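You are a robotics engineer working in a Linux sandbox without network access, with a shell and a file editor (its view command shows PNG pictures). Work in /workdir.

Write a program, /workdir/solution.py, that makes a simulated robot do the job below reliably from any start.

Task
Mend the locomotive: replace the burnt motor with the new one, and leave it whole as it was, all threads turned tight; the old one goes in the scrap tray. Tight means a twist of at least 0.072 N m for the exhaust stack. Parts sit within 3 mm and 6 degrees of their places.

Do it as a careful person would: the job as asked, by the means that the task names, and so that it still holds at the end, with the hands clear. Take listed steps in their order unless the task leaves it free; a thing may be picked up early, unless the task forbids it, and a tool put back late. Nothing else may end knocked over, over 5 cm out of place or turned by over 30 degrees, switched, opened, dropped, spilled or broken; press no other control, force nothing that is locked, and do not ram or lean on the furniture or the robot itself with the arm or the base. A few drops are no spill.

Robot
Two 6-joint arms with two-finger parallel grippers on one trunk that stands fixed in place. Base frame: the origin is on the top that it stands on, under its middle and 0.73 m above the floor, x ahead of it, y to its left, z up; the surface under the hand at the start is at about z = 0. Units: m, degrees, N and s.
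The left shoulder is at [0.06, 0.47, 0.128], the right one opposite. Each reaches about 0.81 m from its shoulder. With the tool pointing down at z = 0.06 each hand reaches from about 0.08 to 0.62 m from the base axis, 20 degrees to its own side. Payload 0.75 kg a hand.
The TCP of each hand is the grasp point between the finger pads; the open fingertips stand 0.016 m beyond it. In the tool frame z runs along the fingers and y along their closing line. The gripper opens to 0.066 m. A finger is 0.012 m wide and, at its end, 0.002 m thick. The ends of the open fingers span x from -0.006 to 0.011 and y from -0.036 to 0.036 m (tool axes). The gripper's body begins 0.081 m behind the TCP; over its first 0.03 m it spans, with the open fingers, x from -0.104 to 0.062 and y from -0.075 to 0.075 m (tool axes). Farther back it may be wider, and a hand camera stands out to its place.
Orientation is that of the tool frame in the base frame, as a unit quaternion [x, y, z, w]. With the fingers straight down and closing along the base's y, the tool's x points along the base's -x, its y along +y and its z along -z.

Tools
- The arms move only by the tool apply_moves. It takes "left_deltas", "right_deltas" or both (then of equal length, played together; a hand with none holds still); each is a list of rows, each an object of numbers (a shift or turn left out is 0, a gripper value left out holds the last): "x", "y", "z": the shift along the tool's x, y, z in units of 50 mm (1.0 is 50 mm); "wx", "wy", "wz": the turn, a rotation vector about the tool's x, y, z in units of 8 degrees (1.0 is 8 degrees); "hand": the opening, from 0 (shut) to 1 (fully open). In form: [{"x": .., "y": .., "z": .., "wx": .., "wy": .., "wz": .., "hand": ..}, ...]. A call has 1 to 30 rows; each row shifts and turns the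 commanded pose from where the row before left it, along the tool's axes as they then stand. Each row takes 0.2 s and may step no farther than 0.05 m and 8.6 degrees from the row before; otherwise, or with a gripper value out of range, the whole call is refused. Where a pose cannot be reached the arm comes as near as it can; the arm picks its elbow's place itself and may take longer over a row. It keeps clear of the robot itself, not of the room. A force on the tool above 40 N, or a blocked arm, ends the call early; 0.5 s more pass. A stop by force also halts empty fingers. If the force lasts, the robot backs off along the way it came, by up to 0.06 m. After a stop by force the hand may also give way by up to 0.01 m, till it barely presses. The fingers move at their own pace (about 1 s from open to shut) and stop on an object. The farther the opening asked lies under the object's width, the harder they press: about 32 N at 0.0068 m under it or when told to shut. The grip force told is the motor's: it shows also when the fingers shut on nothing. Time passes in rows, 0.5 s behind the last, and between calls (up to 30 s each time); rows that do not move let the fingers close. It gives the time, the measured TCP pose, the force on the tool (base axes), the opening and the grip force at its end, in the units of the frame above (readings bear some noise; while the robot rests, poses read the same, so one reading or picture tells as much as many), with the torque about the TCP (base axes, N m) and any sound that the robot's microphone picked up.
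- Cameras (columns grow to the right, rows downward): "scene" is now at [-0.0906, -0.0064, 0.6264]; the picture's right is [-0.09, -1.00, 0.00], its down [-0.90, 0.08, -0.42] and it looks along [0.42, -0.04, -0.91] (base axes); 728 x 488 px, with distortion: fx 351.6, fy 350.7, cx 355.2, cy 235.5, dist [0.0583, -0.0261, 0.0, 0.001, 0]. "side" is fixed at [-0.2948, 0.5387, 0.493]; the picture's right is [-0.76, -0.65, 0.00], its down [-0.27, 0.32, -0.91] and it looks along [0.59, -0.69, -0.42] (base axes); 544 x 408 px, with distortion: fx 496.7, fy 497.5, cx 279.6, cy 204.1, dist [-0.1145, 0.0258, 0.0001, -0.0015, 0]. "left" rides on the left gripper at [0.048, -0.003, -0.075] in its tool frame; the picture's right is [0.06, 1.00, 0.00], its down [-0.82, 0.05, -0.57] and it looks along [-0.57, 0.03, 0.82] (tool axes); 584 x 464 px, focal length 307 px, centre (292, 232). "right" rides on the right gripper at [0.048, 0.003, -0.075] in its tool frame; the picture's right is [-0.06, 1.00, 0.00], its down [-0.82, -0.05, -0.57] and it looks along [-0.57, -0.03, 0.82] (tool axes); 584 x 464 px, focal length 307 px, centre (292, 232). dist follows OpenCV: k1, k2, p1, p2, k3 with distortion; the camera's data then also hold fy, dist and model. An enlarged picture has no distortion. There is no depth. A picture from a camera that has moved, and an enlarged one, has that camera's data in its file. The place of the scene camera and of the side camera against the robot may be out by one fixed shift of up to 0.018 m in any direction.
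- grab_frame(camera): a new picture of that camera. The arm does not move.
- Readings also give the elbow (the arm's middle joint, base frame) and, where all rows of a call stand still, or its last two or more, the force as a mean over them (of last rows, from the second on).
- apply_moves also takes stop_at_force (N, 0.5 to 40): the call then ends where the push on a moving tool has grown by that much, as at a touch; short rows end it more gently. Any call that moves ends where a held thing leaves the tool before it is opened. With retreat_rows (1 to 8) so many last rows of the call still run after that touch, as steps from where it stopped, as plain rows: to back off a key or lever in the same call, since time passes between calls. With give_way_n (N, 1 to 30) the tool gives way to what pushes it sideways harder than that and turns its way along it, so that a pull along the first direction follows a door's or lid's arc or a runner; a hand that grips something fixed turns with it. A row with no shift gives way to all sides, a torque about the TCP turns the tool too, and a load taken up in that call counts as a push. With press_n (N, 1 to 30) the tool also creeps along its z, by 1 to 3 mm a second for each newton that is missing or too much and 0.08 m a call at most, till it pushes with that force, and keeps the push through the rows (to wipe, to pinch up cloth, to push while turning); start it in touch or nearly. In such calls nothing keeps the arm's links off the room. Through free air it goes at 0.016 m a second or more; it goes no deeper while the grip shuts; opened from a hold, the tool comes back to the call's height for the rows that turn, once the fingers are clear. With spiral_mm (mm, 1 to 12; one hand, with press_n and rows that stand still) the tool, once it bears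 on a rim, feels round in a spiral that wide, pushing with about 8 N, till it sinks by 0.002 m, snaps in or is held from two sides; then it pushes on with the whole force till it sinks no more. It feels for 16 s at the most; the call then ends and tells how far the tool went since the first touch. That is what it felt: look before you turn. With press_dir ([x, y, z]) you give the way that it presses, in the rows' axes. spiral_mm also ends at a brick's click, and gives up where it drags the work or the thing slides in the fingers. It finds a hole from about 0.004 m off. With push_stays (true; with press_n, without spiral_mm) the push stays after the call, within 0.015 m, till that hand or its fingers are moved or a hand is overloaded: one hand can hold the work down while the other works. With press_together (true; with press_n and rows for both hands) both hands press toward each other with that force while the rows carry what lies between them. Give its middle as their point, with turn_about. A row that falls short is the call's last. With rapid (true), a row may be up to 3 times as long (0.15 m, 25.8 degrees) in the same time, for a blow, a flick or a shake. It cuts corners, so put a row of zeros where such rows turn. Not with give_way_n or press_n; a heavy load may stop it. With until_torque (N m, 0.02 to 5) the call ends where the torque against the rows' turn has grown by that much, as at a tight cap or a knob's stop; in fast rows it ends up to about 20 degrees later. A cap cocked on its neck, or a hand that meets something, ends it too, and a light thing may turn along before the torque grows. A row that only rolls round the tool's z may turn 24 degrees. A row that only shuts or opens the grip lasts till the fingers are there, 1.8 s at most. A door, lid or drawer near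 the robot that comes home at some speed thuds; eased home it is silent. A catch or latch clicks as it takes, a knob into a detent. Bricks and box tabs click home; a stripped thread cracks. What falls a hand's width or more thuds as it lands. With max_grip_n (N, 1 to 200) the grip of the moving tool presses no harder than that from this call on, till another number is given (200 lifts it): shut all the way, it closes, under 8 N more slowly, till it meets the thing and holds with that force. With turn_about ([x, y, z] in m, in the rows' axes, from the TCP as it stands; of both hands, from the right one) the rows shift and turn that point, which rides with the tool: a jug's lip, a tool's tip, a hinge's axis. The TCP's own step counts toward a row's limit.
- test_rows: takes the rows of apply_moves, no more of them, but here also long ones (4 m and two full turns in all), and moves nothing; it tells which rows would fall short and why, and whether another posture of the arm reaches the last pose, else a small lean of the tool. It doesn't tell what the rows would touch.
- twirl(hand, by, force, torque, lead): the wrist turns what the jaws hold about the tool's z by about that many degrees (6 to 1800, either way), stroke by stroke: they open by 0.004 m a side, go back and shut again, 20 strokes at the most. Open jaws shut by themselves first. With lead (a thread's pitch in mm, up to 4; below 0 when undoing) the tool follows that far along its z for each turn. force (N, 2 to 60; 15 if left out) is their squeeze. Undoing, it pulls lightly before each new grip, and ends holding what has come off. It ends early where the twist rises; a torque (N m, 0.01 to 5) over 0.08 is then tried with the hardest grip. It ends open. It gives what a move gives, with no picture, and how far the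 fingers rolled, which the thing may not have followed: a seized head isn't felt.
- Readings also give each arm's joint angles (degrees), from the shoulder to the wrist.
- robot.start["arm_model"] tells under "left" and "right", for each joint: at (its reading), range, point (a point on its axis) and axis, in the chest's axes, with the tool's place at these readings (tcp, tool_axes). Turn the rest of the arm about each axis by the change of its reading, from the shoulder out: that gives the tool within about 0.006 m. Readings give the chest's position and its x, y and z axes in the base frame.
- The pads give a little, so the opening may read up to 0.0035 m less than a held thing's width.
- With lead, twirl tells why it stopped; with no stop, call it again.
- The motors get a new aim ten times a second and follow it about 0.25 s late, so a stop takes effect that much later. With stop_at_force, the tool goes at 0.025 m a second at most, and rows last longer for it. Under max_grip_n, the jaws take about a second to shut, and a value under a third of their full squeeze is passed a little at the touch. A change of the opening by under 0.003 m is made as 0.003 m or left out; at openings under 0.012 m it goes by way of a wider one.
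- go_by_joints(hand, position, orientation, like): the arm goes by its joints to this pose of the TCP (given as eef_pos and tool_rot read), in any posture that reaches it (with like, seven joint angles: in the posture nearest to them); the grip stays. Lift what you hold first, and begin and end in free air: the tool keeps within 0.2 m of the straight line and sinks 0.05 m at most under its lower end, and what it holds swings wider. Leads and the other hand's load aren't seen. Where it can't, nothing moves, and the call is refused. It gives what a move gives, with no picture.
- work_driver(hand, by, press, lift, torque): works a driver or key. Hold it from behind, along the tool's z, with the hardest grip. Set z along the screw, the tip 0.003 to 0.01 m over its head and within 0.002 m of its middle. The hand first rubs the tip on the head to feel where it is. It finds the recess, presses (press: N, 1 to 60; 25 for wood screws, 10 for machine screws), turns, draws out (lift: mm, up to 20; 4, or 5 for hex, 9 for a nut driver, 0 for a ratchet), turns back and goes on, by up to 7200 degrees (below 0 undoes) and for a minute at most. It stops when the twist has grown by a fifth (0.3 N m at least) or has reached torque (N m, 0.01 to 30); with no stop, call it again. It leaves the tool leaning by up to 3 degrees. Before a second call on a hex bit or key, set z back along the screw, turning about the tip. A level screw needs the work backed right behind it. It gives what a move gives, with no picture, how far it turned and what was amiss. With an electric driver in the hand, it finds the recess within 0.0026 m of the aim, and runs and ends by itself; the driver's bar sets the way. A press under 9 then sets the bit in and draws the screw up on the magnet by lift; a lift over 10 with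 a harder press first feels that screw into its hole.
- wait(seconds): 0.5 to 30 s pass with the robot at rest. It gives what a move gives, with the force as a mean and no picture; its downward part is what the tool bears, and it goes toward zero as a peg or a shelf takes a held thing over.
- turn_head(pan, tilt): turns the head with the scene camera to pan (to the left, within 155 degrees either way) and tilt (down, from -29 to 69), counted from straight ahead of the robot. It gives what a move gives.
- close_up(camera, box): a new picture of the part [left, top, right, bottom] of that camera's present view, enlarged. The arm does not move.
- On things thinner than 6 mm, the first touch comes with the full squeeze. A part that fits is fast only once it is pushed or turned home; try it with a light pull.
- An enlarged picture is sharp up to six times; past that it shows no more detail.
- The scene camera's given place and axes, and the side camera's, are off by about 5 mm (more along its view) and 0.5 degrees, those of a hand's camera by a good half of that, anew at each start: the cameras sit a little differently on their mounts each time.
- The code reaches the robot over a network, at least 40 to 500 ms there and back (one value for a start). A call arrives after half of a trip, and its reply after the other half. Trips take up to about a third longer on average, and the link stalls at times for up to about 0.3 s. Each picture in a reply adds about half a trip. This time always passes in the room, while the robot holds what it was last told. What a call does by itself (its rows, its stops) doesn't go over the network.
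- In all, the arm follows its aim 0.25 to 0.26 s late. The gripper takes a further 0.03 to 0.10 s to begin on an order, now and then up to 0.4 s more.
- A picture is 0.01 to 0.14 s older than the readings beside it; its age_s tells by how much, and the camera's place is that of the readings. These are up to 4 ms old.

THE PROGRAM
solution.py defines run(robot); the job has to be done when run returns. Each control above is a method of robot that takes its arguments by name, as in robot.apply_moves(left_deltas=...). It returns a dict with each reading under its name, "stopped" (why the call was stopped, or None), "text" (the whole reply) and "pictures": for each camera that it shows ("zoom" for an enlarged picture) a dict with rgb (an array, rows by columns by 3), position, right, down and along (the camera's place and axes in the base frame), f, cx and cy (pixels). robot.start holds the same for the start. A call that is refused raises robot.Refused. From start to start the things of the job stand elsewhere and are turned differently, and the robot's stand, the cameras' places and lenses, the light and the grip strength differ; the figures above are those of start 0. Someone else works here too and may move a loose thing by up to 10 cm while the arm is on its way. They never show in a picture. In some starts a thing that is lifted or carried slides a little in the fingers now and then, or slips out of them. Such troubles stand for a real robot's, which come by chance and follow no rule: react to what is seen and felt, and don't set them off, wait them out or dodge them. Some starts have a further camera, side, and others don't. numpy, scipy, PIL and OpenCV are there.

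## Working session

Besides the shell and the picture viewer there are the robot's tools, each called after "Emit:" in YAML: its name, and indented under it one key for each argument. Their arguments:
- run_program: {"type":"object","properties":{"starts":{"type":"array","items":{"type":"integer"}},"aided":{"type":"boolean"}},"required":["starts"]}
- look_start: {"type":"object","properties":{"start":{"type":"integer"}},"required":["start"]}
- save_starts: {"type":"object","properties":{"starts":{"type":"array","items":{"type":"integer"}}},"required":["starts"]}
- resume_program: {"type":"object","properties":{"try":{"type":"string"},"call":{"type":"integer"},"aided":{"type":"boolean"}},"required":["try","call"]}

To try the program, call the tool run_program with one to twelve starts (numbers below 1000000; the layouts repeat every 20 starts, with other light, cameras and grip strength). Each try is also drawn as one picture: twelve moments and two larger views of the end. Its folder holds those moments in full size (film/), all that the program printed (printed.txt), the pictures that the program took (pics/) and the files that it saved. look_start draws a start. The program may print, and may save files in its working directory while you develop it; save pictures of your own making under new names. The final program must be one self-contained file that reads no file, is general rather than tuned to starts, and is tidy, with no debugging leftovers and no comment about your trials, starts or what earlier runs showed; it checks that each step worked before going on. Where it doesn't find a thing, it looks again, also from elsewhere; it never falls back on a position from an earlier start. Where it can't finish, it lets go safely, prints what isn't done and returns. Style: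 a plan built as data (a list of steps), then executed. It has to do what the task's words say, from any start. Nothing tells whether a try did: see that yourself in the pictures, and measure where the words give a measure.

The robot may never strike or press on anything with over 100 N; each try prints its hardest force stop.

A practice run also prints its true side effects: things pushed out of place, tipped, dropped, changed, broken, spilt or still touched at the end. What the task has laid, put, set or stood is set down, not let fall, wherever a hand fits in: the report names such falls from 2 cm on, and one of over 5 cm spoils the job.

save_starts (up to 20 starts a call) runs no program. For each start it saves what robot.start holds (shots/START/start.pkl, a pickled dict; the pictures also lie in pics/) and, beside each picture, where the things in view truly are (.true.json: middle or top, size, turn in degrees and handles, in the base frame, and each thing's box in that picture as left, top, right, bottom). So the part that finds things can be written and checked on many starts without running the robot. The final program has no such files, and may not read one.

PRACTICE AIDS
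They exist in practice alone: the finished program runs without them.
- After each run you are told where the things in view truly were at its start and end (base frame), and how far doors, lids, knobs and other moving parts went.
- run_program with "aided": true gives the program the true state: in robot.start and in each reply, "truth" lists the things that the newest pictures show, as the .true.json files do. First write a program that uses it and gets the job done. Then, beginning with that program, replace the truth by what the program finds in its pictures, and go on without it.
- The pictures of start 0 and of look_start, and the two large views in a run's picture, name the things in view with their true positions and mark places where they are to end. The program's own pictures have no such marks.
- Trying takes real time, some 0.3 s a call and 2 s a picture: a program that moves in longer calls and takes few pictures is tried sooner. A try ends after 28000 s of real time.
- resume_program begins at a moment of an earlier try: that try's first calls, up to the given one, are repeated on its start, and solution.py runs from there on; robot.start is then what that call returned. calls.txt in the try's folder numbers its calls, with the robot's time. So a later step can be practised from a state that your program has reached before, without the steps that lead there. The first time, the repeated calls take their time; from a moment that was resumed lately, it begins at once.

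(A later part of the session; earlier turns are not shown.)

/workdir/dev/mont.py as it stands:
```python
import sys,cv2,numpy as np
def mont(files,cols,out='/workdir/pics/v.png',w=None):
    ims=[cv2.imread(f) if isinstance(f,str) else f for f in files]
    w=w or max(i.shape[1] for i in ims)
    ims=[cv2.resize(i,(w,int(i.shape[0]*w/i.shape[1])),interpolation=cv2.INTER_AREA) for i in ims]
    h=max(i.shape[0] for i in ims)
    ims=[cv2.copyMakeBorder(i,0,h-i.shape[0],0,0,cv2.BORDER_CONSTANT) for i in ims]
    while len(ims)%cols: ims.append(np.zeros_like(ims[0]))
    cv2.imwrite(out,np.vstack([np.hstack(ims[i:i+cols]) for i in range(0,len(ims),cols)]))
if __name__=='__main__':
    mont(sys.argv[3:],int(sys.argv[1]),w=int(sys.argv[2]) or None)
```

```bash
cd /workdir; cat src/f_bench.py src/g_job.py
```

```text
# ---------------------------------------------------------------------------------- bench

class Bench:
    """Where the things were last seen, and the room between them."""

    def __init__(self):
        self.at = {}
        self.fitted = (OLD_MOTOR, CLIP, BATTERY, BONNET, STACK)
        self.paper = np.zeros((0, 3))

    def shape(self, name):
        return locomotive(self.fitted) if name == LOCO else SHAPES[name]

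    def seat(self, name):
        return self.at[LOCO] @ PARTS[name].seat

    def where(self, name):
        return self.seat(name) if name in self.fitted else self.at[name]

    def take(self, name):
        self.fitted = tuple(other for other in self.fitted if other != name)
        self.at.pop(name, None)

    def put(self, name, T):
        self.take(name)
        self.at[name] = T

    def fit(self, name):
        self.take(name)
        self.fitted += (name,)

    def screens(self, but=None, margin=1.5 * MM):
        return [(self.shape(name), T, margin) for name, T in self.at.items() if name != but]

    def things(self, but=None):
        return np.vstack([carry(T, shape.skin) for shape, T, _ in self.screens(but)] + [np.zeros((1, 3))])

    def obstacles(self, but=None):
        """Points on the things, on the robot's pole and on the leaflet, which leans back from its foot."""
        return np.vstack([self.things(but), POLE] + [self.paper + [0.36 * z, 0, z] for z in np.arange(0, 0.3, 0.03)])

    def highest(self, A, B):
        """The height of the tallest thing near the way from one pose to another."""
        points, way = self.things() - A[:3, 3] * [1, 1, 0], B[:2, 3] - A[:2, 3]
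        along = np.clip(points[:, :2] @ way / (way @ way + 1e-9), 0, 1)
        return points[norm(points[:, :2] - along[:, None] * way, axis=1) < 0.085, 2].max(initial=0)


def clearance(obstacles, T, boxes):
    """How near the obstacles come to the boxes, which are given in the frame T."""
    points = carry(inv(T), obstacles)
    return min(norm(np.maximum(np.maximum(b.min(0) - points, points - b.max(0)), 0), axis=1).min() for b in boxes)


# ------------------------------------------------------------------------------------ job

ROUGH, FAIR, FINE = spread(12, 6, 2, 4), spread(5, 2.5, 0.8, 2), spread(1.5, 1, 0.4, 0.7)
IN_FINGERS = np.r_[np.array([2.5, 0.5, 2.5]) * MM, np.radians([1.0, 4.0, 0.8])]
VANTAGE = {LOCO: (0.03, 0.18), TRAY: (0.04, 0.16), REST: (0.02, 0.14), BONNET: (0.01, 0.13)}
HALF_TURN = pose(turn=spin("z", 180))
REACH = (0.21, 0.59)


def convincing(fit):
    return fit.score > 0.4 and fit.colour > 0.2 and merit_of(fit) > 0.75


class Job:
    def __init__(self, robot):
        self.link, self.bench = Link(robot), Bench()
        self.arms = [Arm(self.link, side) for side in ("right", "left")]
        self.arm, self.held, self.in_hand = self.arms[0], None, None

    # Moving about

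    def load(self):
        return [carry(self.in_hand, SHAPES[self.held].corners)] if self.held else []

    def roomy(self, T, margin=0.012):
        boxes = hand_boxes(self.arm.width if self.held else FULL_OPENING) + self.load()
        return self.arm.joints_for(T) is not None and clearance(self.bench.obstacles(), T, boxes) > margin

    def travel(self, target, opening=None):
        """Up, over whatever stands between, and down."""
        here = self.arm.tool
        hang = max([FINGERTIPS[2, 3]] + [corners[:, 2].max() for corners in self.load()])
        height = self.bench.highest(here, target) + hang + 0.014
        over = [self.arm.stretched(shifted(T, z=height - T[2, 3])) for T in (here, target) if T[2, 3] < height]
        self.arm.go(*over, target, opening=opening)

    def withdraw(self):
        place = self.arm.pivots[0] * [1, 0.85, 0] + [0.22, 0, 0.26]
        target = pose(place, pointing_down(self.arm.bearing(pose(place))))
        if gap(self.arm.tool, target)[0] > 0.03:
            self.travel(target, opening=None if self.held else FULL_OPENING)

    def use(self, arm):
        if arm is not self.arm:
            self.withdraw()
            self.arm = arm
        if not arm.calibrated:
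            self.calibrate()

    def nearer_arm(self, name):
        return min(self.arms, key=lambda arm: norm(self.bench.where(name)[:2, 3] - arm.pivots[0, :2]))

    # Finding things

    def note(self, name, fit):
        """Keeps a convincing fit; a thing that looks the same from both ends keeps its heading."""
        if not convincing(fit):
            return False
        T, before = fit.pose, self.bench.at.get(name)
        if name == STACK:
            T = T @ pose(turn=spin("z", heading(before) - heading(T)))
        elif name in (TRAY, REST, BONNET, BATTERY, CLIP) and before is not None and T[:3, 0] @ before[:3, 0] < 0:
            T = T @ HALF_TURN
        self.bench.at[name] = T
        return True

    def screen(self, view, name):
        """Tells the view what may stand in front of the thing."""
        view.screens = self.bench.screens(but=name) + [(fingers(arm.width), arm.tool, 0.7 * MM) for arm in self.arms]
        if self.held not in (None, name):
            view.screens.append((SHAPES[self.held], self.arm.tool @ self.in_hand, 1.5 * MM))
        return view

    def sight(self, name, unsure, view=None):
        """Looks for a thing about where it was, with the hand's camera."""
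        shape, guess = self.bench.shape(name), self.bench.at[name]
        view = view or self.arm.view(carry(guess, shape.corners), 0.006 + 2.5 * unsure[0])
        guess = level(guess) if lean(guess) < 3 else guess
        return self.note(name, self.screen(view, name).locate(shape, guess, unsure))

    def sweep(self, name, view):
        place = self.bench.at[name][:3, 3] * [1, 1, 0]
        return self.note(name, self.screen(view, name).sweep(self.bench.shape(name), place, 0.11))

    def search(self, name):
        """Looks for a thing round where it was, with the scene camera."""
        self.withdraw()
        camera = told_camera(self.link.picture("scene"))
        picture = self.link.framed("scene", carry(inv(camera), self.bench.at[name][None, :3, 3]), 0.14)
        return self.sweep(name, View(picture))

    def vantage(self, name):
        back, height = VANTAGE.get(name, (0.0, 0.095))
        for turn in (0, 180, 90, -90):
            for side in (-0.1, 0.1) if self.held == BONNET else (0,):
                for extra in (0, 0.04):
                    T = pose(self.bench.at[name][:3, 3] * [1, 1, 0], spin("z", heading(self.bench.at[name]) + turn))
                    T = self.arm.stretched(T @ pose([back + extra, side, height + extra], pointing_down(180)))
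                    if self.roomy(T):
                        return T
        raise Trouble(f"the {self.arm.side} hand cannot get over the {name}")

    def find(self, name):
        """Brings the hand over a thing and sees where it is, looking farther afield if it has moved."""
        for _ in range(4):
            before = self.bench.at[name]
            self.travel(self.vantage(name), opening=None if self.held else FULL_OPENING)
            self.check_hold()
            if self.sight(name, ROUGH) or self.sweep(name, self.arm.view()):
                distance, angle = gap(before, self.bench.at[name])
                if distance < 0.02 and angle < 15:
                    return
            elif not self.search(name):
                break
        raise Trouble(f"the {name} was not found")

    def survey(self):
        """Clears the view, and finds the things and the leaflet with the scene camera."""
        for self.arm in self.arms[::-1]:
            self.withdraw()
        for pan in (None, 0, 25, -25):
            if pan is not None:
                self.link.call("turn_head", pan=pan, tilt=60)
            view = View(self.link.picture("scene"))
            for name, colour, height in ((LOCO, "yellow", 0.07), (TRAY, "red", 0.01), (REST, "blue", 0.006)):
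                for place in [p for p in view.patches(colour, height) if 0 < p[0] < 0.65 and abs(p[1]) < 0.55][:3]:
                    if name not in self.bench.at:
                        self.note(name, self.screen(view, name).sweep(self.bench.shape(name), place, 0.04))
            if all(name in self.bench.at for name in (LOCO, TRAY, REST)):
                break
        else:
            raise Trouble("the locomotive, the tray and the motor's rest were not all found")
        view.screens = self.bench.screens(margin=8 * MM)
        self.bench.paper = view.paper_foot()
        for name in (TRAY, REST):
            T = self.bench.at[name]
            if abs(wrap(heading(T) - self.nearer_arm(name).bearing(T))) < 90:
                self.bench.at[name] = T @ HALF_TURN
        self.bench.at[NEW_MOTOR] = self.bench.at[REST]
        self.search(NEW_MOTOR)

    def calibrate(self):
        """Learns how the arm's readings are out, from looks at one thing with the wrist turned this way and that."""
        arm, name = self.arm, LOCO if self.arm is self.arms[0] else REST
        arm.find_camera()
        mount, sightings = arm.mount, []
        self.find(name)
        for roll, back, side, rise in ((0, 0, 0, 0.02), (-70, 0, 0.03, 0), (0, 0.06, 0, 0), (70, 0, -0.03, 0),
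                                       (-70, 0.03, -0.03, 0.02), (70, 0.03, 0.03, 0.02), (0, 0.04, 0.04, 0.04)):
            T = self.bench.at[name]
            T = pose(T[:3, 3] * [1, 1, 0], spin("z", arm.bearing(T))) @ pose([-back, side, VANTAGE[name][1] + rise])
            T = T @ pose(turn=spin("z", roll)) @ pose([-0.02, 0, 0], pointing_down(0))
            if not self.roomy(T):
                continue
            self.travel(T)
            if not self.sight(name, ROUGH):
                sightings = []
                self.find(name)
                continue
            sightings.append((arm.q, inv(arm.tool @ arm.mount) @ self.bench.at[name]))
            self.bench.at[name], misfit = arm.calibrate(sightings, mount)
            if len(sightings) >= 4 and misfit < 1.5:
                arm.calibrated = True
                return
        raise Trouble(f"the {arm.side} arm could not be set true")

    # Handling parts

    def check_hold(self, view=None):
        """Makes sure that the part is still in the fingers; given a view, sees how it sits in them."""
        name = self.held
        if name and self.arm.width < PARTS[name].width - 5 * MM:
            self.lose_hold()
            raise Trouble(f"the {name} slipped out of the fingers")
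        if name and view:
            fit = self.screen(view, name).locate(SHAPES[name], self.arm.tool @ self.in_hand, IN_FINGERS)
            if convincing(fit):
                self.in_hand = inv(self.arm.tool) @ fit.pose

    def lose_hold(self):
        self.bench.put(self.held, self.arm.tool @ self.in_hand)
        self.held = None

    def reach_for(self, name, grip):
        """Brings the open fingers to the part's sides."""
        owner = LOCO if name in self.bench.fitted else name
        self.travel(shifted(self.bench.where(name) @ grip, z=0.035), opening=PARTS[name].opening)
        self.arm.go(shifted(self.bench.where(name) @ grip, z=0.006), pace=0.008)
        if not self.sight(owner, FINE):
            raise Trouble(f"the {owner} is not where it was")
        self.arm.go(self.bench.where(name) @ grip, pace=0.003)
        self.arm.settle(self.bench.where(name) @ grip, 0.7 * MM)

    def grasp(self, name):
        self.arm.shut(PARTS[name].squeeze)
        if abs(self.arm.width + 1 * MM - PARTS[name].width) > 3 * MM:
            self.arm.open(PARTS[name].opening)
            raise Trouble(f"the fingers did not close on the {name}")

    def lift(self, name, grip):
        """Takes up the part that the fingers have closed on."""
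        seen = untwist(inv(grip) @ inv(self.bench.where(name)) @ self.arm.tool)
        self.held, self.in_hand = name, inv(grip @ twist(seen * [1, 0, 1, 0, 1, 0]))
        self.bench.take(name)
        self.arm.go(shifted(self.arm.tool, z=0.012), pace=0.003, learn=False)
        self.arm.go(shifted(self.arm.tool, z=0.018), pace=0.008)
        self.check_hold(self.arm.view())

    def pick(self, name, grip):
        self.reach_for(name, grip)
        self.grasp(name)
        self.lift(name, grip)

    def release(self):
        name = self.held
        self.arm.relax()
        self.lose_hold()
        self.arm.open(PARTS[name].opening)
        self.arm.go(shifted(self.arm.tool, z=0.035), pace=0.008)

    def set_down(self, place):
        name = self.held
        self.travel(shifted(place @ inv(self.in_hand), z=0.008))
        self.check_hold()
        if not self.arm.lower(0.025):
            raise Trouble(f"the {name} met nothing to stand on")
        self.release()

    def free_spot(self, name, takers):
        """A clear place on the table for the held part, near at hand, which these arms reach too."""
        obstacles, here, grip = self.bench.obstacles(), self.arm.tool, inv(self.in_hand)
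        hands = [(self.arm, grip)] + [(arm, PARTS[name].grip) for arm in takers]
        boxes, spots = hand_boxes(PARTS[name].opening), []
        for x, y in product(np.arange(0.02, 0.55, 0.015), np.arange(-0.44, 0.45, 0.015)):
            spans = [norm([x, y] - arm.pivots[0, :2]) for arm, _ in hands]
            if REACH[0] < min(spans) and max(spans) < REACH[1]:
                cost = norm([x, y] - here[:2, 3]) + 3 * max(0, max(spans) - 0.48)
                spots += [(cost + 0.0005 * abs(wrap(yaw + heading(grip) - heading(here))), x, y, yaw)
                          for yaw in range(0, 360, 30)]

        def rooms(T):
            yield clearance(obstacles, T, [SHAPES[name].corners]) - 0.008
            for arm, hold in hands:
                yield clearance(obstacles, T @ hold, boxes)
                yield arm.elbow_room(obstacles, T)
            high = [shifted(A, z=0.17 - A[2, 3]) for A in (here, T @ grip)]
            for t in (0.5, 0.75, 1):
                yield clearance(obstacles, blend(*high, t), boxes)
            yield float(all(arm.reaches(T @ hold) for arm, hold in hands))

        best, most = None, 0.008
        for _, x, y, yaw in sorted(spots):
            T = pose([x, y, 0], spin("z", yaw))
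            if all(room > most for room in rooms(T)):
                best, most = T, min(rooms(T))
                if most > 0.027:
                    break
        if best is None:
            raise Trouble(f"there is no room to put the {name} down")
        return best

    def park(self, takers=()):
        self.set_down(self.free_spot(self.held, takers))

    def bring_near(self, name):
        """Moves a part that the working hand cannot take to where it can."""
        worker, grip = self.arms[0], PARTS[name].grip
        if name not in self.bench.fitted and not worker.reaches(self.bench.at[name] @ grip):
            self.use(self.nearer_arm(name))
            self.find(name)
            T = self.bench.at[name]
            self.pick(name, HALF_TURN @ grip if abs(wrap(heading(T) - self.arm.bearing(T))) < 90 else grip)
            self.park([worker])

    def fetch(self, name):
        if self.held != name:
            self.bring_near(name)
            self.use(self.arms[0])
            self.find(LOCO if name in self.bench.fitted else name)
            self.pick(name, PARTS[name].grip)

    def offer(self, name):
        """Lowers the held part onto its seat by sight, and tells how far over it the part came to rest."""
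        arm, entry = self.arm, PARTS[name].entry

        def over_seat(height):
            return self.bench.seat(name) @ pose([0, 0, height]) @ inv(self.in_hand)

        def look():
            view = arm.view()
            self.check_hold(view)
            self.sight(LOCO, FINE, view)

        def hover():
            return arm.true_tool(arm.nodded(arm.joints_for(over_seat(entry - 1 * MM), arm.q), -4.5 * MM))

        self.find(LOCO)
        if name == BONNET:
            self.travel(over_seat(0.09) @ pose([0.003, 0, 0]))
            arm.settle(over_seat(0.09) @ pose([0.003, 0, 0]), 1.5 * MM)
            arm.go(over_seat(0.047) @ pose([0.003, 0, 0]), pace=0.006)
            look()
            arm.settle(over_seat(0.036), 1 * MM, 0.04)
        else:
            self.travel(over_seat(0.03))
            look()
        arm.go(shifted(hover(), z=0.002), pace=0.005)
        look()
        arm.settle(hover(), 0.5 * MM, self.in_hand[2, 3])
        arm.lower(entry + 0.008)
        return (inv(self.bench.seat(name)) @ arm.tool @ self.in_hand)[2, 3]

    def confirm(self, name):
        """Sees whether the part sits where it belongs in the locomotive."""
        self.bench.fit(name)
        self.find(LOCO)
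        self.bench.put(name, self.bench.seat(name))
        if not self.sight(name, spread(2, 2, 3, 3)):
            raise Trouble(f"the {name} does not show at its place")
        distance, angle = gap(self.bench.seat(name), self.bench.at[name])
        if distance > 2 * MM or angle > 4:
            raise Trouble(f"the {name} does not sit right")
        self.bench.fit(name)

    # The steps

    def unscrew(self, name):
        arm, part = self.arms[0], PARTS[name]
        self.use(arm)
        self.find(LOCO)
        self.reach_for(name, part.grip)
        for stroke in range(7):
            arm.roll(150)
            self.sight(LOCO, FINE)
            seat = self.bench.seat(name)
            grip = pose([0, 0, min(stroke, 6) * 0.8 * MM], spin("z", heading(arm.tool) - heading(seat))) @ part.grip
            arm.settle(seat @ grip, 0.7 * MM)
            self.grasp(name)
            arm.roll(-150)
            if stroke < 6:
                arm.open(part.opening)
        self.bench.put(name, arm.tool @ inv(part.grip))
        self.lift(name, part.grip)
        self.park()

    def lay_aside(self, name):
        self.fetch(name)
        self.park()

    def scrap(self, name):
        self.fetch(name)
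        self.find(TRAY)
        self.set_down(level(self.bench.at[TRAY]) @ pose([0.007, 0, 0.004]))
        self.find(name)

    def fit(self, name):
        self.fetch(name)
        rise = self.offer(name)
        log("RISE", name, rise * 1000)
        if name == CLIP:
            self.arm.send([STILL] * 10, press_n=15)
            show(self.arm, "pressed")
            self.arm.aim = self.arm.q
        self.release()
        self.confirm(name)


PLAN = [
    (Job.survey,),
    (Job.bring_near, NEW_MOTOR),
    (Job.unscrew, STACK),
    (Job.lay_aside, BONNET),
    (Job.lay_aside, BATTERY),
    (Job.lay_aside, CLIP),
    (Job.scrap, OLD_MOTOR),
    (Job.fit, NEW_MOTOR),
    (Job.fit, CLIP),
    (Job.fit, BATTERY),
    (Job.fit, BONNET),
]


def run(robot):
    job = Job(robot)
    for step, *things in PLAN:
        step(job, *things)
```

```bash
cd /workdir; ls runs/020_start12 | head -30; ls runs/020_start12 | wc -l; grep -v "TEXT" runs/020_start12/log.txt | cut -c1-200 | tail -130
```

```text
L001.pkl
L002.pkl
L003.pkl
L004.pkl
L005.pkl
L006.pkl
L007.pkl
L008.pkl
L009.pkl
L010.pkl
L011.pkl
L012.pkl
L013.pkl
L014.pkl
L015.pkl
L016.pkl
L017.pkl
L018.pkl
L019.pkl
L020.pkl
L021.pkl
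L022.pkl
L023.pkl
L024.pkl
L025.pkl
L026.pkl
L027.pkl
L028.pkl
L029.pkl
L030.pkl
103
[169]   spot [  65. -140.    0.    0.    0. -120.]
[178]    lower True 29.9/3 27.2/2 25.3/1 23.8/4 23.2/6 22.0/7 22.0/12 21.8/13
[178]   release right
[181] === STEP 5 lay_aside motor clip sim 331.1 real 417 pics 35
[181]   find right locomotive
[183]    L037 l locomot s=0.79 c=0.89 v=0.45 d=[ 0.3 -0.   0.1  0.1  0.   0.1] T[234 -39  56]y-115t0
[183]   reach_for right motor clip
[186]    L038 l locomot s=0.79 c=0.69 v=0.39 d=[-0.3 -0.4 -0.1 -0.  -0.   0. ] T[234 -39  56]y-115t0
[189]    settle 2 [-0.1  0.2 -0.5 -0.1  0.   0.1]
[190]    shut 0.0444 18.8
[190]   lift right motor clip
[193]    L039 l clip s=0.77 c=0.89 v=0.74 d=[ 0.   0.1  0.3  0.1  0.2 -0. ] T[223 -61  80]y-115t1
[193]   spot [ 170. -290.    0.    0.    0. -120.]
[202]    lower True 42.4/4 40.0/2 38.5/4 36.0/-0 34.4/3 32.7/6 32.7/10 31.7/17
[202]   release right
[205] === STEP 6 scrap burnt motor sim 369.6 real 456 pics 38
[205]   find right locomotive
[207]    L040 l locomot s=0.83 c=0.78 v=0.62 d=[-0.   0.5  0.1  0.   0.1 -0. ] T[234 -39  56]y-115t0
[207]   reach_for right burnt motor
[210]    L041 l locomot s=0.71 c=0.55 v=0.48 d=[ 0.1 -0.2  0.1  0.   0.  -0.1] T[234 -39  56]y-115t0
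[211]    settle 0 [-0.1  0.2  0.2 -0.1  0.1  0.1]
[212]    shut 0.027 18.5
[212]   lift right burnt motor
[215]    L042 l motor s=0.72 c=1.00 v=0.81 d=[0.1 0.  0.1 0.  0.1 0. ] T[227 -53  69]y-115t1
[215]   find right scrap tray
[217]    L043 l tray s=0.65 c=0.97 v=0.35 d=[ -0.9 -13.3  -9.5   0.2   5.4   0. ] T[ 294 -304   13]y-112t0
[222]    lower True 30.7/1 29.7/4 29.5/9 29.3/13
[222]   release right
[225]   find right burnt motor
[227]    L044 l motor s=0.85 c=1.00 v=0.88 d=[-0.2 -0.2 -0.3 -0.4  0.1 -0.1] T[ 296 -296   15]y-112t0
[227] === STEP 7 fit new motor sim 405.6 real 494 pics 43
[227]   find right new motor
[229]    L045 l motor s=0.93 c=0.41 v=0.90 d=[ 6.5 -8.1 -0.8  0.3  0.1  0.2] T[121  93  11]y-90t0
[229]   reach_for right new motor
[232]    L046 l motor s=0.86 c=0.40 v=0.86 d=[-0.3  0.1 -0.3  0.3  0.  -0.1] T[121  93  11]y-90t0
[240]    settle 7 [ 0.  -0.5  0.5 -0.2  0.1 -0.1]
[241]    shut 0.027 18.9
[241]   lift right new motor
[244]    L047 l motor s=0.90 c=0.32 v=0.80 d=[ 0.1  0.1 -0.5  0.1  0.1 -0. ] T[122  92  40]y-90t0
[244]   offer right new motor
[244]   find right locomotive
[246]    L048 l locomot s=0.82 c=0.97 v=0.23 d=[-0.5  0.1 -0.1  0.   0.1  0. ] T[234 -39  56]y-115t0
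[248]    L049 l motor s=0.87 c=0.48 v=0.82 d=[ 0.1  0.   0.3  0.2  0.  -0. ] T[229 -52  82]y-115t1
[248]    L050 l locomot s=0.73 c=0.72 v=0.24 d=[ 0.5 -0.4 -0.2 -0.1  0.   0. ] T[234 -39  56]y-115t0
[250]    L051 l motor s=0.87 c=0.54 v=0.82 d=[ 0.1  0.   0.1  0.1 -0.   0. ] T[227 -51  62]y-115t1
[250]    L052 l locomot s=0.66 c=0.54 v=0.24 d=[-0.5  0.   0.2 -0.1  0.1  0.1] T[234 -39  56]y-115t0
[260]    settle 10 [-0.4 -1.2 -0.5  0.1 -0.   0.1]
[269]    lower True 72.8/-0 72.4/2 70.2/-1 69.4/3 66.1/-0 66.0/3 63.7/1 63.5/5 63.3/8
[269] RISE new motor 0.40883163477563667
[269]   release right
[272]   confirm right new motor
[272]   find right locomotive
[274]    L053 l locomot s=0.69 c=0.76 v=0.61 d=[ 0.2  0.3 -0.2 -0.   0.1  0. ] T[234 -39  56]y-115t0
[275]    L054 l motor s=0.86 c=0.64 v=0.78 d=[ 0.8  1.3  0.9 -0.1  0.   0. ] T[228 -53  49]y-115t0
[275] === STEP 8 fit motor clip sim 479.8 real 581 pics 51
[275]   find right motor clip
[277]    L055 l clip s=0.62 c=0.93 v=0.77 d=[-1.8  2.3 -7.7  2.8 -0.1 -0.1] T[ 174 -291   15]y-120t0
[277]   reach_for right motor clip
[280]    L056 l clip s=0.47 c=0.85 v=0.76 d=[-2.9 -0.9  2.9  0.   0.3  0. ] T[ 174 -291   15]y-120t0
[285]    settle 4 [ 0.1 -0.1  0.3 -0.5 -0.   0.5]
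[286]    shut 0.044 19.1
[286]   lift right motor clip
[289]    L057 l clip s=0.73 c=0.66 v=0.76 d=[ 3.6  0.1  5.2  0.4 -0.2 -0. ] T[ 174 -290   45]y-121t0
[289]   offer right motor clip
[289]   find right locomotive
[291]    L058 l locomot s=0.89 c=1.00 v=0.11 d=[ 0.1 -0.1  0.5 -0.1  0.  -0.1] T[234 -39  56]y-115t0
[293]    L059 l clip s=0.75 c=0.84 v=0.76 d=[ 0.1  0.   0.1  0.1 -0.  -0. ] T[224 -59  82]y-115t1
[293]    L060 l locomot s=0.83 c=0.69 v=0.18 d=[-0.  -0.1 -0.5  0.1  0.   0. ] T[234 -39  56]y-115t0
[295]    L061 l clip s=0.79 c=0.87 v=0.76 d=[-0.   0.  -0.   0.1  0.  -0. ] T[224 -60  66]y-115t0
[295]    L062 l locomot s=0.85 c=0.65 v=0.18 d=[ 0.2 -0.1 -0.  -0.  -0.2 -0.1] T[234 -39  56]y-115t0
[305]    settle 10 [ 1.2 -0.6  0.3 -0.1  0.4  0.1]
[308]    lower True 75.5/2 75.4/-0 75.3/2
[308] RISE motor clip 10.86960144127885
[309] pressed t 540.1 [222.9 -53.9  63.2   0.7  -0.8  65.2] F [0.0, -0.9, 17.9] Tq [-0.48, 0.13, 0.02] w 0.044 19.0 q6 5.7
[309]   release right
[312]   confirm right motor clip
[312]   find right locomotive
[314]    L063 l locomot s=0.69 c=0.87 v=0.47 d=[ 0.2  0.4  0.2  0.1 -0.   0. ] T[234 -39  56]y-115t0
[315]    L064 l clip s=0.59 c=0.97 v=0.81 d=[ 0.5 -0.5  1.6 -0.4 -0.2 -0. ] T[224 -59  54]y-115t0
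[315] === STEP 9 fit battery pack sim 547.0 real 655 pics 59
[315]   find right battery pack
[317]    L065 l pack s=0.87 c=0.82 v=1.00 d=[-0.3 -0.7 -0.2 -1.4  1.   0.2] T[  72 -142    8]y-120t0
[317]   reach_for right battery pack
[320]    L066 l pack s=0.62 c=0.80 v=1.00 d=[ 0.3  0.3  0.3 -0.1  0.2  0.1] T[  72 -142    8]y-120t0
[329]    settle 8 [ 0.1  0.  -0.  -0.1  0.1  0.1]
[330]    shut 0.0311 17.6
[330]   lift right battery pack
[333]    L067 l pack s=0.89 c=0.77 v=0.93 d=[-0.3  0.1  0.1 -0.2  0.7 -0. ] T[  71 -142   38]y-121t0
[333]   offer right battery pack
[333]   find right locomotive
[335]    L068 l locomot s=0.83 c=0.92 v=0.16 d=[-0.  -0.2  0.5  0.  -0.1  0. ] T[234 -39  56]y-115t0
[337]    L069 l pack s=0.89 c=0.87 v=0.93 d=[-0.  -0.   0.1 -0.2  0.2  0. ] T[224 -59 103]y-115t1
[337]    L070 l locomot s=0.82 c=0.71 v=0.17 d=[-0.  -0.1 -0.6 -0.1 -0.1  0. ] T[234 -39  56]y-115t0
[339]    L071 l pack s=0.91 c=0.81 v=0.93 d=[ 0.1 -0.1 -0.  -0.3 -0.1 -0. ] T[224 -58  81]y-115t1
[339]    L072 l locomot s=0.80 c=0.70 v=0.17 d=[-0.2 -0.2  0.  -0.1 -0.1  0. ] T[234 -39  56]y-115t0
[347]    settle 8 [-0.1  0.  -0.4  0.1 -0.3  0.2]
[352]    lower True 93.9/1 92.8/1 89.7/-2 89.0/2 88.8/3
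[352] RISE battery pack 2.8969544104302214
[352]   release right
[355]   confirm right battery pack
[355]   find right locomotive
[357]    L073 l locomot s=0.71 c=0.83 v=0.44 d=[-0.2  0.4  0.1  0.   0.2  0. ] T[234 -39  56]y-115t0
[358]    L074 l pack s=0.86 c=0.84 v=0.93 d=[-0.4  0.   1.2 -0.9  0.3  0.1] T[225 -58  73]y-115t0
[358] === STEP 10 fit engine bonnet sim 615.0 real 729 pics 67
[358]   find right engine bonnet
[360]    L075 l bonnet s=0.92 c=0.97 v=0.82 d=[-0.4  0.2 -0.1 -0.  -0.3  0.1] T[ 324 -123   27]y-120t0
[360]   reach_for right engine bonnet
[363]    L076 l bonnet s=0.87 c=0.99 v=0.72 d=[-0.3  0.3 -0.1 -0.  -0.1  0. ] T[ 324 -123   27]y-120t0
[368]    settle 4 [ 0.1 -0.2  0.   0.2 -0.1  0.4]
[369]    shut 0.0554 19.0
[369]   lift right engine bonnet
[372]    L077 l bonnet s=0.88 c=0.99 v=0.72 d=[ 0.3 -0.1  0.2 -0.2  0.   0.4] T[ 323 -125   54]y-120t0
[372]   offer right engine bonnet
[372]   find right locomotive
[374]    L078 l locomot s=0.73 c=0.78 v=0.11 d=[ 0.1 -0.   0.4 -0.1 -0.1 -0.3] T[234 -39  56]y-115t0
[375]    settle 0 [ 1.  -0.1  0.5  0.1  0.  -0.2]
[377]    L079 l bonnet s=0.90 c=0.97 v=0.73 d=[-0.3  0.1 -0.1  0.  -0.1  0. ] T[222 -65 114]y-115t0
[377]    L080 l locomot s=1.00 c=1.00 v=0.01 d=[ 0.4 -0.2 -0.3 -0.  -0.1  0. ] T[234 -39  56]y-115t0
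[378]    settle 1 [ 0.   0.   0.3 -0.1 -0.2 -0.1]
[380]    L081 l bonnet s=0.89 c=0.98 v=0.73 d=[-0.2 -0.   0.1 -0.   0.2  0. ] T[222 -62  80]y-115t1
[380]    L082 l locomot s=0.99 c=0.98 v=0.04 d=[-0.1  0.  -0.2  0.   0.1  0.2] T[234 -39  56]y-115t0
[383]    settle 3 [-0.4  0.3 -0.2  0.   0.2  0.1]
[394]    lower True 94.5/-0 94.2/1 91.2/-0 90.0/1 89.4/3 86.4/0 86.2/2 83.8/2 82.4/5 82.3/5 81.6/8
[394] RISE engine bonnet -0.4491530515494113
[394]   release right
[397]   confirm right engine bonnet
[397]   find right locomotive
[399]    L083 l locomot s=0.93 c=0.89 v=0.28 d=[ 0.1  0.1 -0.2  0.3  0.1 -0.1] T[234 -39  56]y-115t0
[400]    L084 l bonnet s=0.97 c=0.94 v=0.75 d=[ 0.3 -0.3 -0.  -0.1  0.1  0.1] T[222 -63  65]y-115t0
[400] END sim 677.9 real 801 pics 75
```

View /workdir/runs/020_start12/film.png

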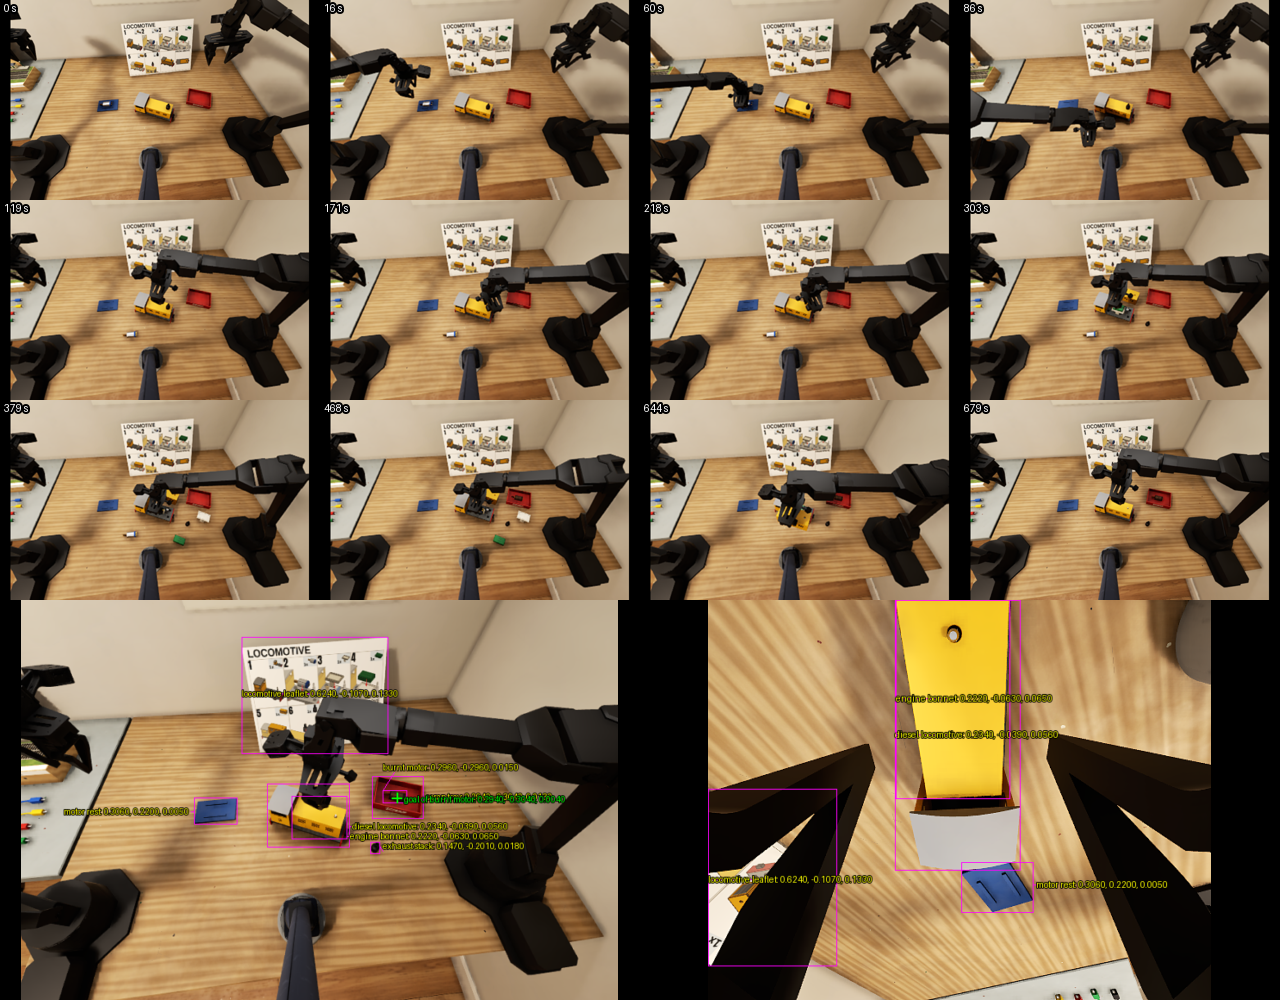

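```bash
cd /workdir; grep -v "TEXT" runs/020_start12/log.txt | cut -c1-170 | head -112; grep TEXT runs/020_start12/log.txt | cut -c1-200 | head
```

```text
[0] === STEP 0 survey sim 0.0 real 0 pics 0
[3]    L001 s locomot s=0.70 c=0.78 v=0.49 d=[ 239.8  -36.7    0.1   -0.1    0.1 -114.3] T[234 -39  56]y-114t0
[3]    L002 s tray s=0.65 c=0.91 v=0.69 d=[ 300.7 -307.9    1.9   -0.3    0.1   68.3] T[ 294 -304   13]y-112t0
[3]    L003 s rest s=0.80 c=0.67 v=1.00 d=[315.2 231.8   0.6   0.1   0.  -88.3] T[306 220   5]y-90t0
[3]   search right new motor
[5]    L004 s motor s=0.67 c=0.86 v=0.73 d=[322.6 236.8  -0.4   0.2  -0.1 -92.6] T[306 227  17]y-90t0
[5] === STEP 1 bring_near new motor sim 5.5 real 18 pics 3
[6]    L005 l fingers s=1.00 c=1.00 v=1.00 d=[-0.5  3.7 -2.8  0.1 -0.1 -0. ] 
[6]   find left motor rest
[8]    L006 l rest s=0.81 c=0.72 v=0.80 d=[-3.4 10.5 -2.2  0.5 -1.2 -1.5] T[306 220   5]y-90t0
[10]    L007 l rest s=0.92 c=0.81 v=0.76 d=[-0.   1.  -1.4  0.6 -1.4  0. ] T[306 220   5]y-90t0
[10]    calib 0.12 [307.2 220.1   0.    0.    0.   90.4] [-0.  -0.2 -0.2  0.5 -0.8  0.  -0.1 -0.2  0.   0. ] [ 47.6  -6.  -72.2 -35.1   0.1  86.6]
[12]    L008 l rest s=0.90 c=0.69 v=0.82 d=[ 0.8 -2.8  1.1  0.2 -0.2 -0.1] T[306 220   5]y-90t0
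[12]    calib 0.6 [309.3 220.1   0.    0.    0.   90.1] [-0.  -0.3 -0.1  0.4 -0.9 -0.2  0.3 -0.4  0.1 -0.1] [ 46.9  -6.2 -72.  -35.3   0.2  86.6]
[14]    L009 l rest s=0.91 c=0.78 v=0.80 d=[ 0.2  0.3 -0.5  0.   0.3 -0.1] T[306 220   5]y-90t0
[14]    calib 0.59 [310.1 219.7   0.    0.    0.   90. ] [ 0.  -0.1 -0.4  0.4 -0.7 -0.2  0.7 -0.5  0.1 -0. ] [ 46.9  -6.3 -72.  -35.3   0.3  86.6]
[16]    L010 l rest s=0.94 c=0.86 v=0.85 d=[ 1.5  1.1 -1.1 -0.1 -0.   0. ] T[306 220   5]y-90t0
[16]    calib 0.68 [308.3 222.    0.    0.    0.   89.7] [-0.  -0.4 -0.2  0.3 -0.7 -0.5  0.3  0.   0.3  0.3] [ 47.3  -6.2 -72.  -35.2   0.2  86.6]
[16]   find left new motor
[18]    L011 l motor s=0.95 c=0.68 v=0.90 d=[ 17.  -13.7   8.7  -0.6  -0.1   2.4] T[306 227  17]y-90t0
[20]    L012 l motor s=0.96 c=0.69 v=0.88 d=[-0.1  0.2  0.1 -0.3 -0.1  0. ] T[306 227  17]y-90t0
[20]   reach_for left new motor
[23]    L013 l motor s=0.75 c=0.37 v=0.84 d=[-2.6  0.4 -0.3  0.2 -0.1 -0. ] T[306 227  17]y-90t0
[34]    settle 10 [ 1.4  0.2 -0.2 -0.4  0.8  0.2]
[35]    shut 0.027 19.3
[35]   lift left new motor
[38]    L014 l motor s=0.79 c=0.27 v=0.77 d=[ 0.4 -0.   0.  -0.1 -0.2  0.2] T[305 229  43]y-90t1
[38]   spot [125.  85.   0.   0.   0. -90.]
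[42]    lower True 28.2/3 27.5/6 27.1/10
[42]   release left
[45] === STEP 2 unscrew exhaust stack sim 88.5 real 112 pics 13
[47]    L015 l fingers s=0.99 c=1.00 v=1.00 d=[ 1.2  0.7 -0.3 -0.1 -0.1 -0. ] 
[47]   find right locomotive
[49]    L016 l locomot s=0.97 c=0.88 v=0.27 d=[ -3.3 -11.    1.3  -0.6   1.9  -3.1] T[234 -39  56]y-114t0
[51]    L017 l locomot s=0.96 c=0.82 v=0.27 d=[ 0.7 -1.2 -0.1 -0.8  1.7  0. ] T[234 -39  56]y-114t0
[51]    calib 0.18 [ 228.8  -41.8    0.     0.     0.  -117.4] [-0.  -0.   0.2 -0.5  1.5 -0.  -0.   0.1 -0.  -0. ] [ 46.6   2.8 -75.1 -35.   -0.1  93.4]
[53]    L018 l locomot s=0.95 c=0.91 v=0.31 d=[ 1.2 -2.8 -0.9 -0.4  0.3  0. ] T[234 -39  56]y-114t0
[53]    calib 0.38 [ 227.1  -44.5    0.     0.     0.  -115.5] [-0.  -0.2  0.5 -0.6  1.9 -1.9 -0.3  0.4  0.1  0. ] [ 46.9   2.7 -74.7 -35.4  -0.   93.4]
[55]    L019 l locomot s=0.94 c=0.75 v=0.40 d=[ 0.5  1.4 -0.9 -0.1 -0.1 -0.1] T[234 -39  56]y-114t0
[55]    calib 0.41 [ 227.7  -42.1    0.     0.     0.  -114.4] [ 0.  -0.   0.1 -0.5  2.  -2.9  0.1  0.  -0.  -0. ] [ 46.8   2.9 -74.7 -35.5  -0.2  93.4]
[57]    L020 l locomot s=0.93 c=0.89 v=0.31 d=[-0.6 -0.7 -0.  -0.4  0.1 -0. ] T[234 -39  56]y-114t0
[57]    calib 0.45 [ 228.6  -41.4    0.     0.     0.  -114.4] [-0.   0.1 -0.1 -0.7  2.  -3.   0.1  0.   0.1  0.4] [ 46.4   2.8 -74.8 -35.3  -0.1  93.4]
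[57]   find right locomotive
[59]    L021 l locomot s=0.96 c=0.87 v=0.29 d=[-0.  -0.2  0.1  0.   0.1  0. ] T[234 -39  56]y-114t0
[59]   reach_for right exhaust stack
[62]    L022 l locomot s=0.93 c=0.72 v=0.36 d=[ 0.1  0.3 -0.   0.1  0.  -0.1] T[234 -39  56]y-114t0
[67]    settle 4 [ 0.1 -0.   0.6  0.3  0.1 -0. ]
[69]    L023 l locomot s=0.92 c=0.94 v=0.12 d=[-1.6 -1.4 -0.1 -0.1  0.1  0.3] T[234 -39  56]y-114t0
[74]    settle 5 [-0.2  0.2  0.1 -0.5 -0.2  0. ]
[75]    shut 0.0187 33.1
[79]    L024 l locomot s=0.83 c=0.96 v=0.12 d=[-0.1 -0.4  0.5 -0.2  0.3  0.2] T[234 -39  56]y-114t0
[80]    settle 1 [ 0.4  0.1  0.1 -0.6 -0.4 -0.2]
[81]    shut 0.0184 33.1
[85]    L025 l locomot s=0.71 c=0.93 v=0.12 d=[ 0.1 -0.4 -0.1 -0.4  0.3 -0.2] T[233 -39  56]y-115t0
[88]    settle 3 [ 0.3 -0.1 -0.3 -0.2  0.2 -0. ]
[89]    shut 0.0184 33.3
[93]    L026 l locomot s=0.69 c=0.92 v=0.12 d=[ 0.1  0.7 -0.5  0.   0.2 -0.4] T[234 -39  56]y-115t0
[94]    settle 1 [-0.2  0.   0.1 -0.1  0.6  0. ]
[95]    shut 0.0184 33.1
[99]    L027 l locomot s=0.66 c=0.94 v=0.12 d=[-0.   0.7 -0.1  0.   0.1 -0.2] T[234 -39  56]y-115t0
[99]    settle 0 [-0.5  0.  -0.2 -0.2  0.7  0. ]
[100]    shut 0.0184 32.9
[104]    L028 l locomot s=0.57 c=0.92 v=0.12 d=[ 1.4 -1.2  0.4 -0.2 -0.2  0.4] T[234 -39  56]y-115t0
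[105]    settle 1 [ 0.5 -0.1 -0.1  0.   0.1 -0.1]
[106]    shut 0.0184 32.8
[110]    L029 l locomot s=0.53 c=0.94 v=0.12 d=[ 0.6 -0.5  0.7 -0.5 -0.2  0.4] T[234 -39  56]y-115t0
[111]    settle 1 [ 0.3  0.1 -0.5 -0.5  0.1  0.3]
[112]    shut 0.0184 33.3
[113]   lift right exhaust stack
[116]    L030 l stack s=0.81 c=0.89 v=0.75 d=[ 0.9  0.1 -2.4  0.1  0.3 -0. ] T[ 206 -101  143]y174t0
[116]   spot [ 140. -200.    0.    0.    0.   30.]
[125]    lower True 31.7/2 29.7/2 28.4/4 26.6/4 25.6/4 23.8/5 23.6/12 23.4/12
[125]   release right
[128] === STEP 3 lay_aside engine bonnet sim 245.4 real 329 pics 29
[128]   find right locomotive
[130]    L031 l locomot s=0.94 c=0.89 v=0.26 d=[-1.   2.2 -1.2 -0.1  0.2 -1.1] T[234 -39  56]y-115t0
[130]   reach_for right engine bonnet
[133]    L032 l locomot s=0.91 c=0.82 v=0.21 d=[ 0.1 -0.3 -0.1 -0.1  0.1  0. ] T[234 -39  56]y-115t0
[144]    settle 10 [ 1.  -0.3  0.7  0.2  0.1 -0.2]
[145]    shut 0.0554 19.2
[145]   lift right engine bonnet
[148]    L033 l bonnet s=0.91 c=0.97 v=0.73 d=[-0.4  0.1  0.1 -0.  -0.3 -0.1] T[223 -62  92]y-115t0
[148]   spot [ 320. -125.    0.    0.    0. -120.]
[156]    lower True 51.5/-2 50.3/0 49.2/4 47.3/2 43.9/-0 43.7/3 42.9/5
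[156]   release right
[159] === STEP 4 lay_aside battery pack sim 296.7 real 384 pics 32
[159]   find right locomotive
[161]    L034 l locomot s=0.82 c=0.82 v=0.43 d=[ 0.3  0.6  0.3  0.1  0.1 -0. ] T[234 -39  56]y-115t0
[161]   reach_for right battery pack
[164]    L035 l locomot s=0.81 c=0.76 v=0.37 d=[-0.  -0.2 -0.1  0.   0.1 -0. ] T[234 -39  56]y-115t0
[165]    settle 0 [-0.6  0.1 -0.1  0.  -0.2 -0.2]
[166]    shut 0.0311 19.1
[166]   lift right battery pack
[169]    L036 l pack s=0.88 c=0.83 v=0.93 d=[-0.5  0.  -0.8 -0.3  1.1  0. ] T[225 -60  98]y-115t0
[169]   spot [  65. -140.    0.    0.    0. -120.]
[178]    lower True 29.9/3 27.2/2 25.3/1 23.8/4 23.2/6 22.0/7 22.0/12 21.8/13
[178]   release right
[181] === STEP 5 lay_aside motor clip sim 331.1 real 417 pics 35
[181]   find right locomotive
[183]    L037 l locomot s=0.79 c=0.89 v=0.45 d=[ 0.3 -0.   0.1  0.1  0.   0.1] T[234 -39  56]y-115t0
[183]   reach_for right motor clip
[186]    L038 l locomot s=0.79 c=0.69 v=0.39 d=[-0.3 -0.4 -0.1 -0.  -0.   0. ] T[234 -39  56]y-115t0
[189]    settle 2 [-0.1  0.2 -0.5 -0.1  0.   0.1]
[190]    shut 0.0444 18.8
[190]   lift right motor clip
[193]    L039 l clip s=0.77 c=0.89 v=0.74 d=[ 0.   0.1  0.3  0.1  0.2 -0. ] T[223 -61  80]y-115t1
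[193]   spot [ 170. -290.    0.    0.    0. -120.]
[202]    lower True 42.4/4 40.0/2 38.5/4 36.0/-0 34.4/3 32.7/6 32.7/10 31.7/17
[202]   release right
[205] === STEP 6 scrap burnt motor sim 369.6 real 456 pics 38
[205]   find right locomotive
[207]    L040 l locomot s=0.83 c=0.78 v=0.62 d=[-0.   0.5  0.1  0.   0.1 -0. ] T[234 -39  56]y-115t0
[191] TEXT apply_moves ['heard: pop']
```

```bash
cd /workdir; cat runs/020_start12/printed.txt | tail -30; ls runs/019_start12 runs/018_start7 runs/017_start12 runs/016_start12 | head -80; cat dev/x9.py | head -80
```

```text
runs/016_start12:
calls.txt
film
film.png
pics
printed.txt
solution.py

runs/017_start12:
calls.txt
film
film.png
pics
printed.txt
solution.py

runs/018_start7:
L001.pkl
R0.pkl
R0.png
R1.pkl
R1.png
R2.pkl
R2.png
R3.pkl
R3.png
R4.pkl
R4.png
R5.pkl
R5.png
calls.txt
film
film.png
pics
printed.txt
solution.py

runs/019_start12:
L001.pkl
L002.pkl
L003.pkl
L004.pkl
L005.pkl
L006.pkl
L007.pkl
L008.pkl
L009.pkl
L010.pkl
L011.pkl
L012.pkl
L013.pkl
S0.pkl
S1.pkl
calls.txt
film
film.png
log.txt
pics
printed.txt
solution.py
def run(robot):
    link=Link(robot); a=Arm(link,'left'); DEV['truth']=robot.start['truth']
    m=truth('new motor'); TL=pose(m['centre'][:2]+[0],spin('z',m['yaw']))
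    a.find_camera()
    a.go(pose([0.2,0.25,0.2],pointing_down(0)))
    orbit(a,TL,[0,0,0.01],'R',[(90,0),(90,30),(180,0),(180,30),(135,25),(45,20)],0.2,0.065)
```

```bash
cd /workdir/dev; cat lv.py; cat lib.py; python3 lv.py 020_start12 55 56 57 64
```

```text
"""view logged fits: lv.py run n n n"""
from bun import *
import sys
ims=[]
for n in sys.argv[2:]:
    v=undump(glob.glob(f'/workdir/runs/{sys.argv[1]}*/L{int(n):03d}.pkl')[0]); d=v.d; m=Shape(*d['shape'])
    im=ov(v,[(m,d['fit'][0])],1.1 if v.size[0]<600 else 0.9,0.7); cv2.putText(im,f"{n} {d['name_']} {d['fit'][1]:.2f} {d['fit'][2]:.2f}",(5,20),0,0.6,(255,255,255),2); ims.append(im)
grid(ims,min(3,len(ims)))
import os,glob
os.environ['OMP_NUM_THREADS']='1'; os.environ['OPENBLAS_NUM_THREADS']='1'
for f in sorted(glob.glob('/workdir/src/*.py'))+['/workdir/dev/hooks.py']: exec(compile(open(f).read(),f,'exec'))
DEV['quiet']=True
from mont import mont
```

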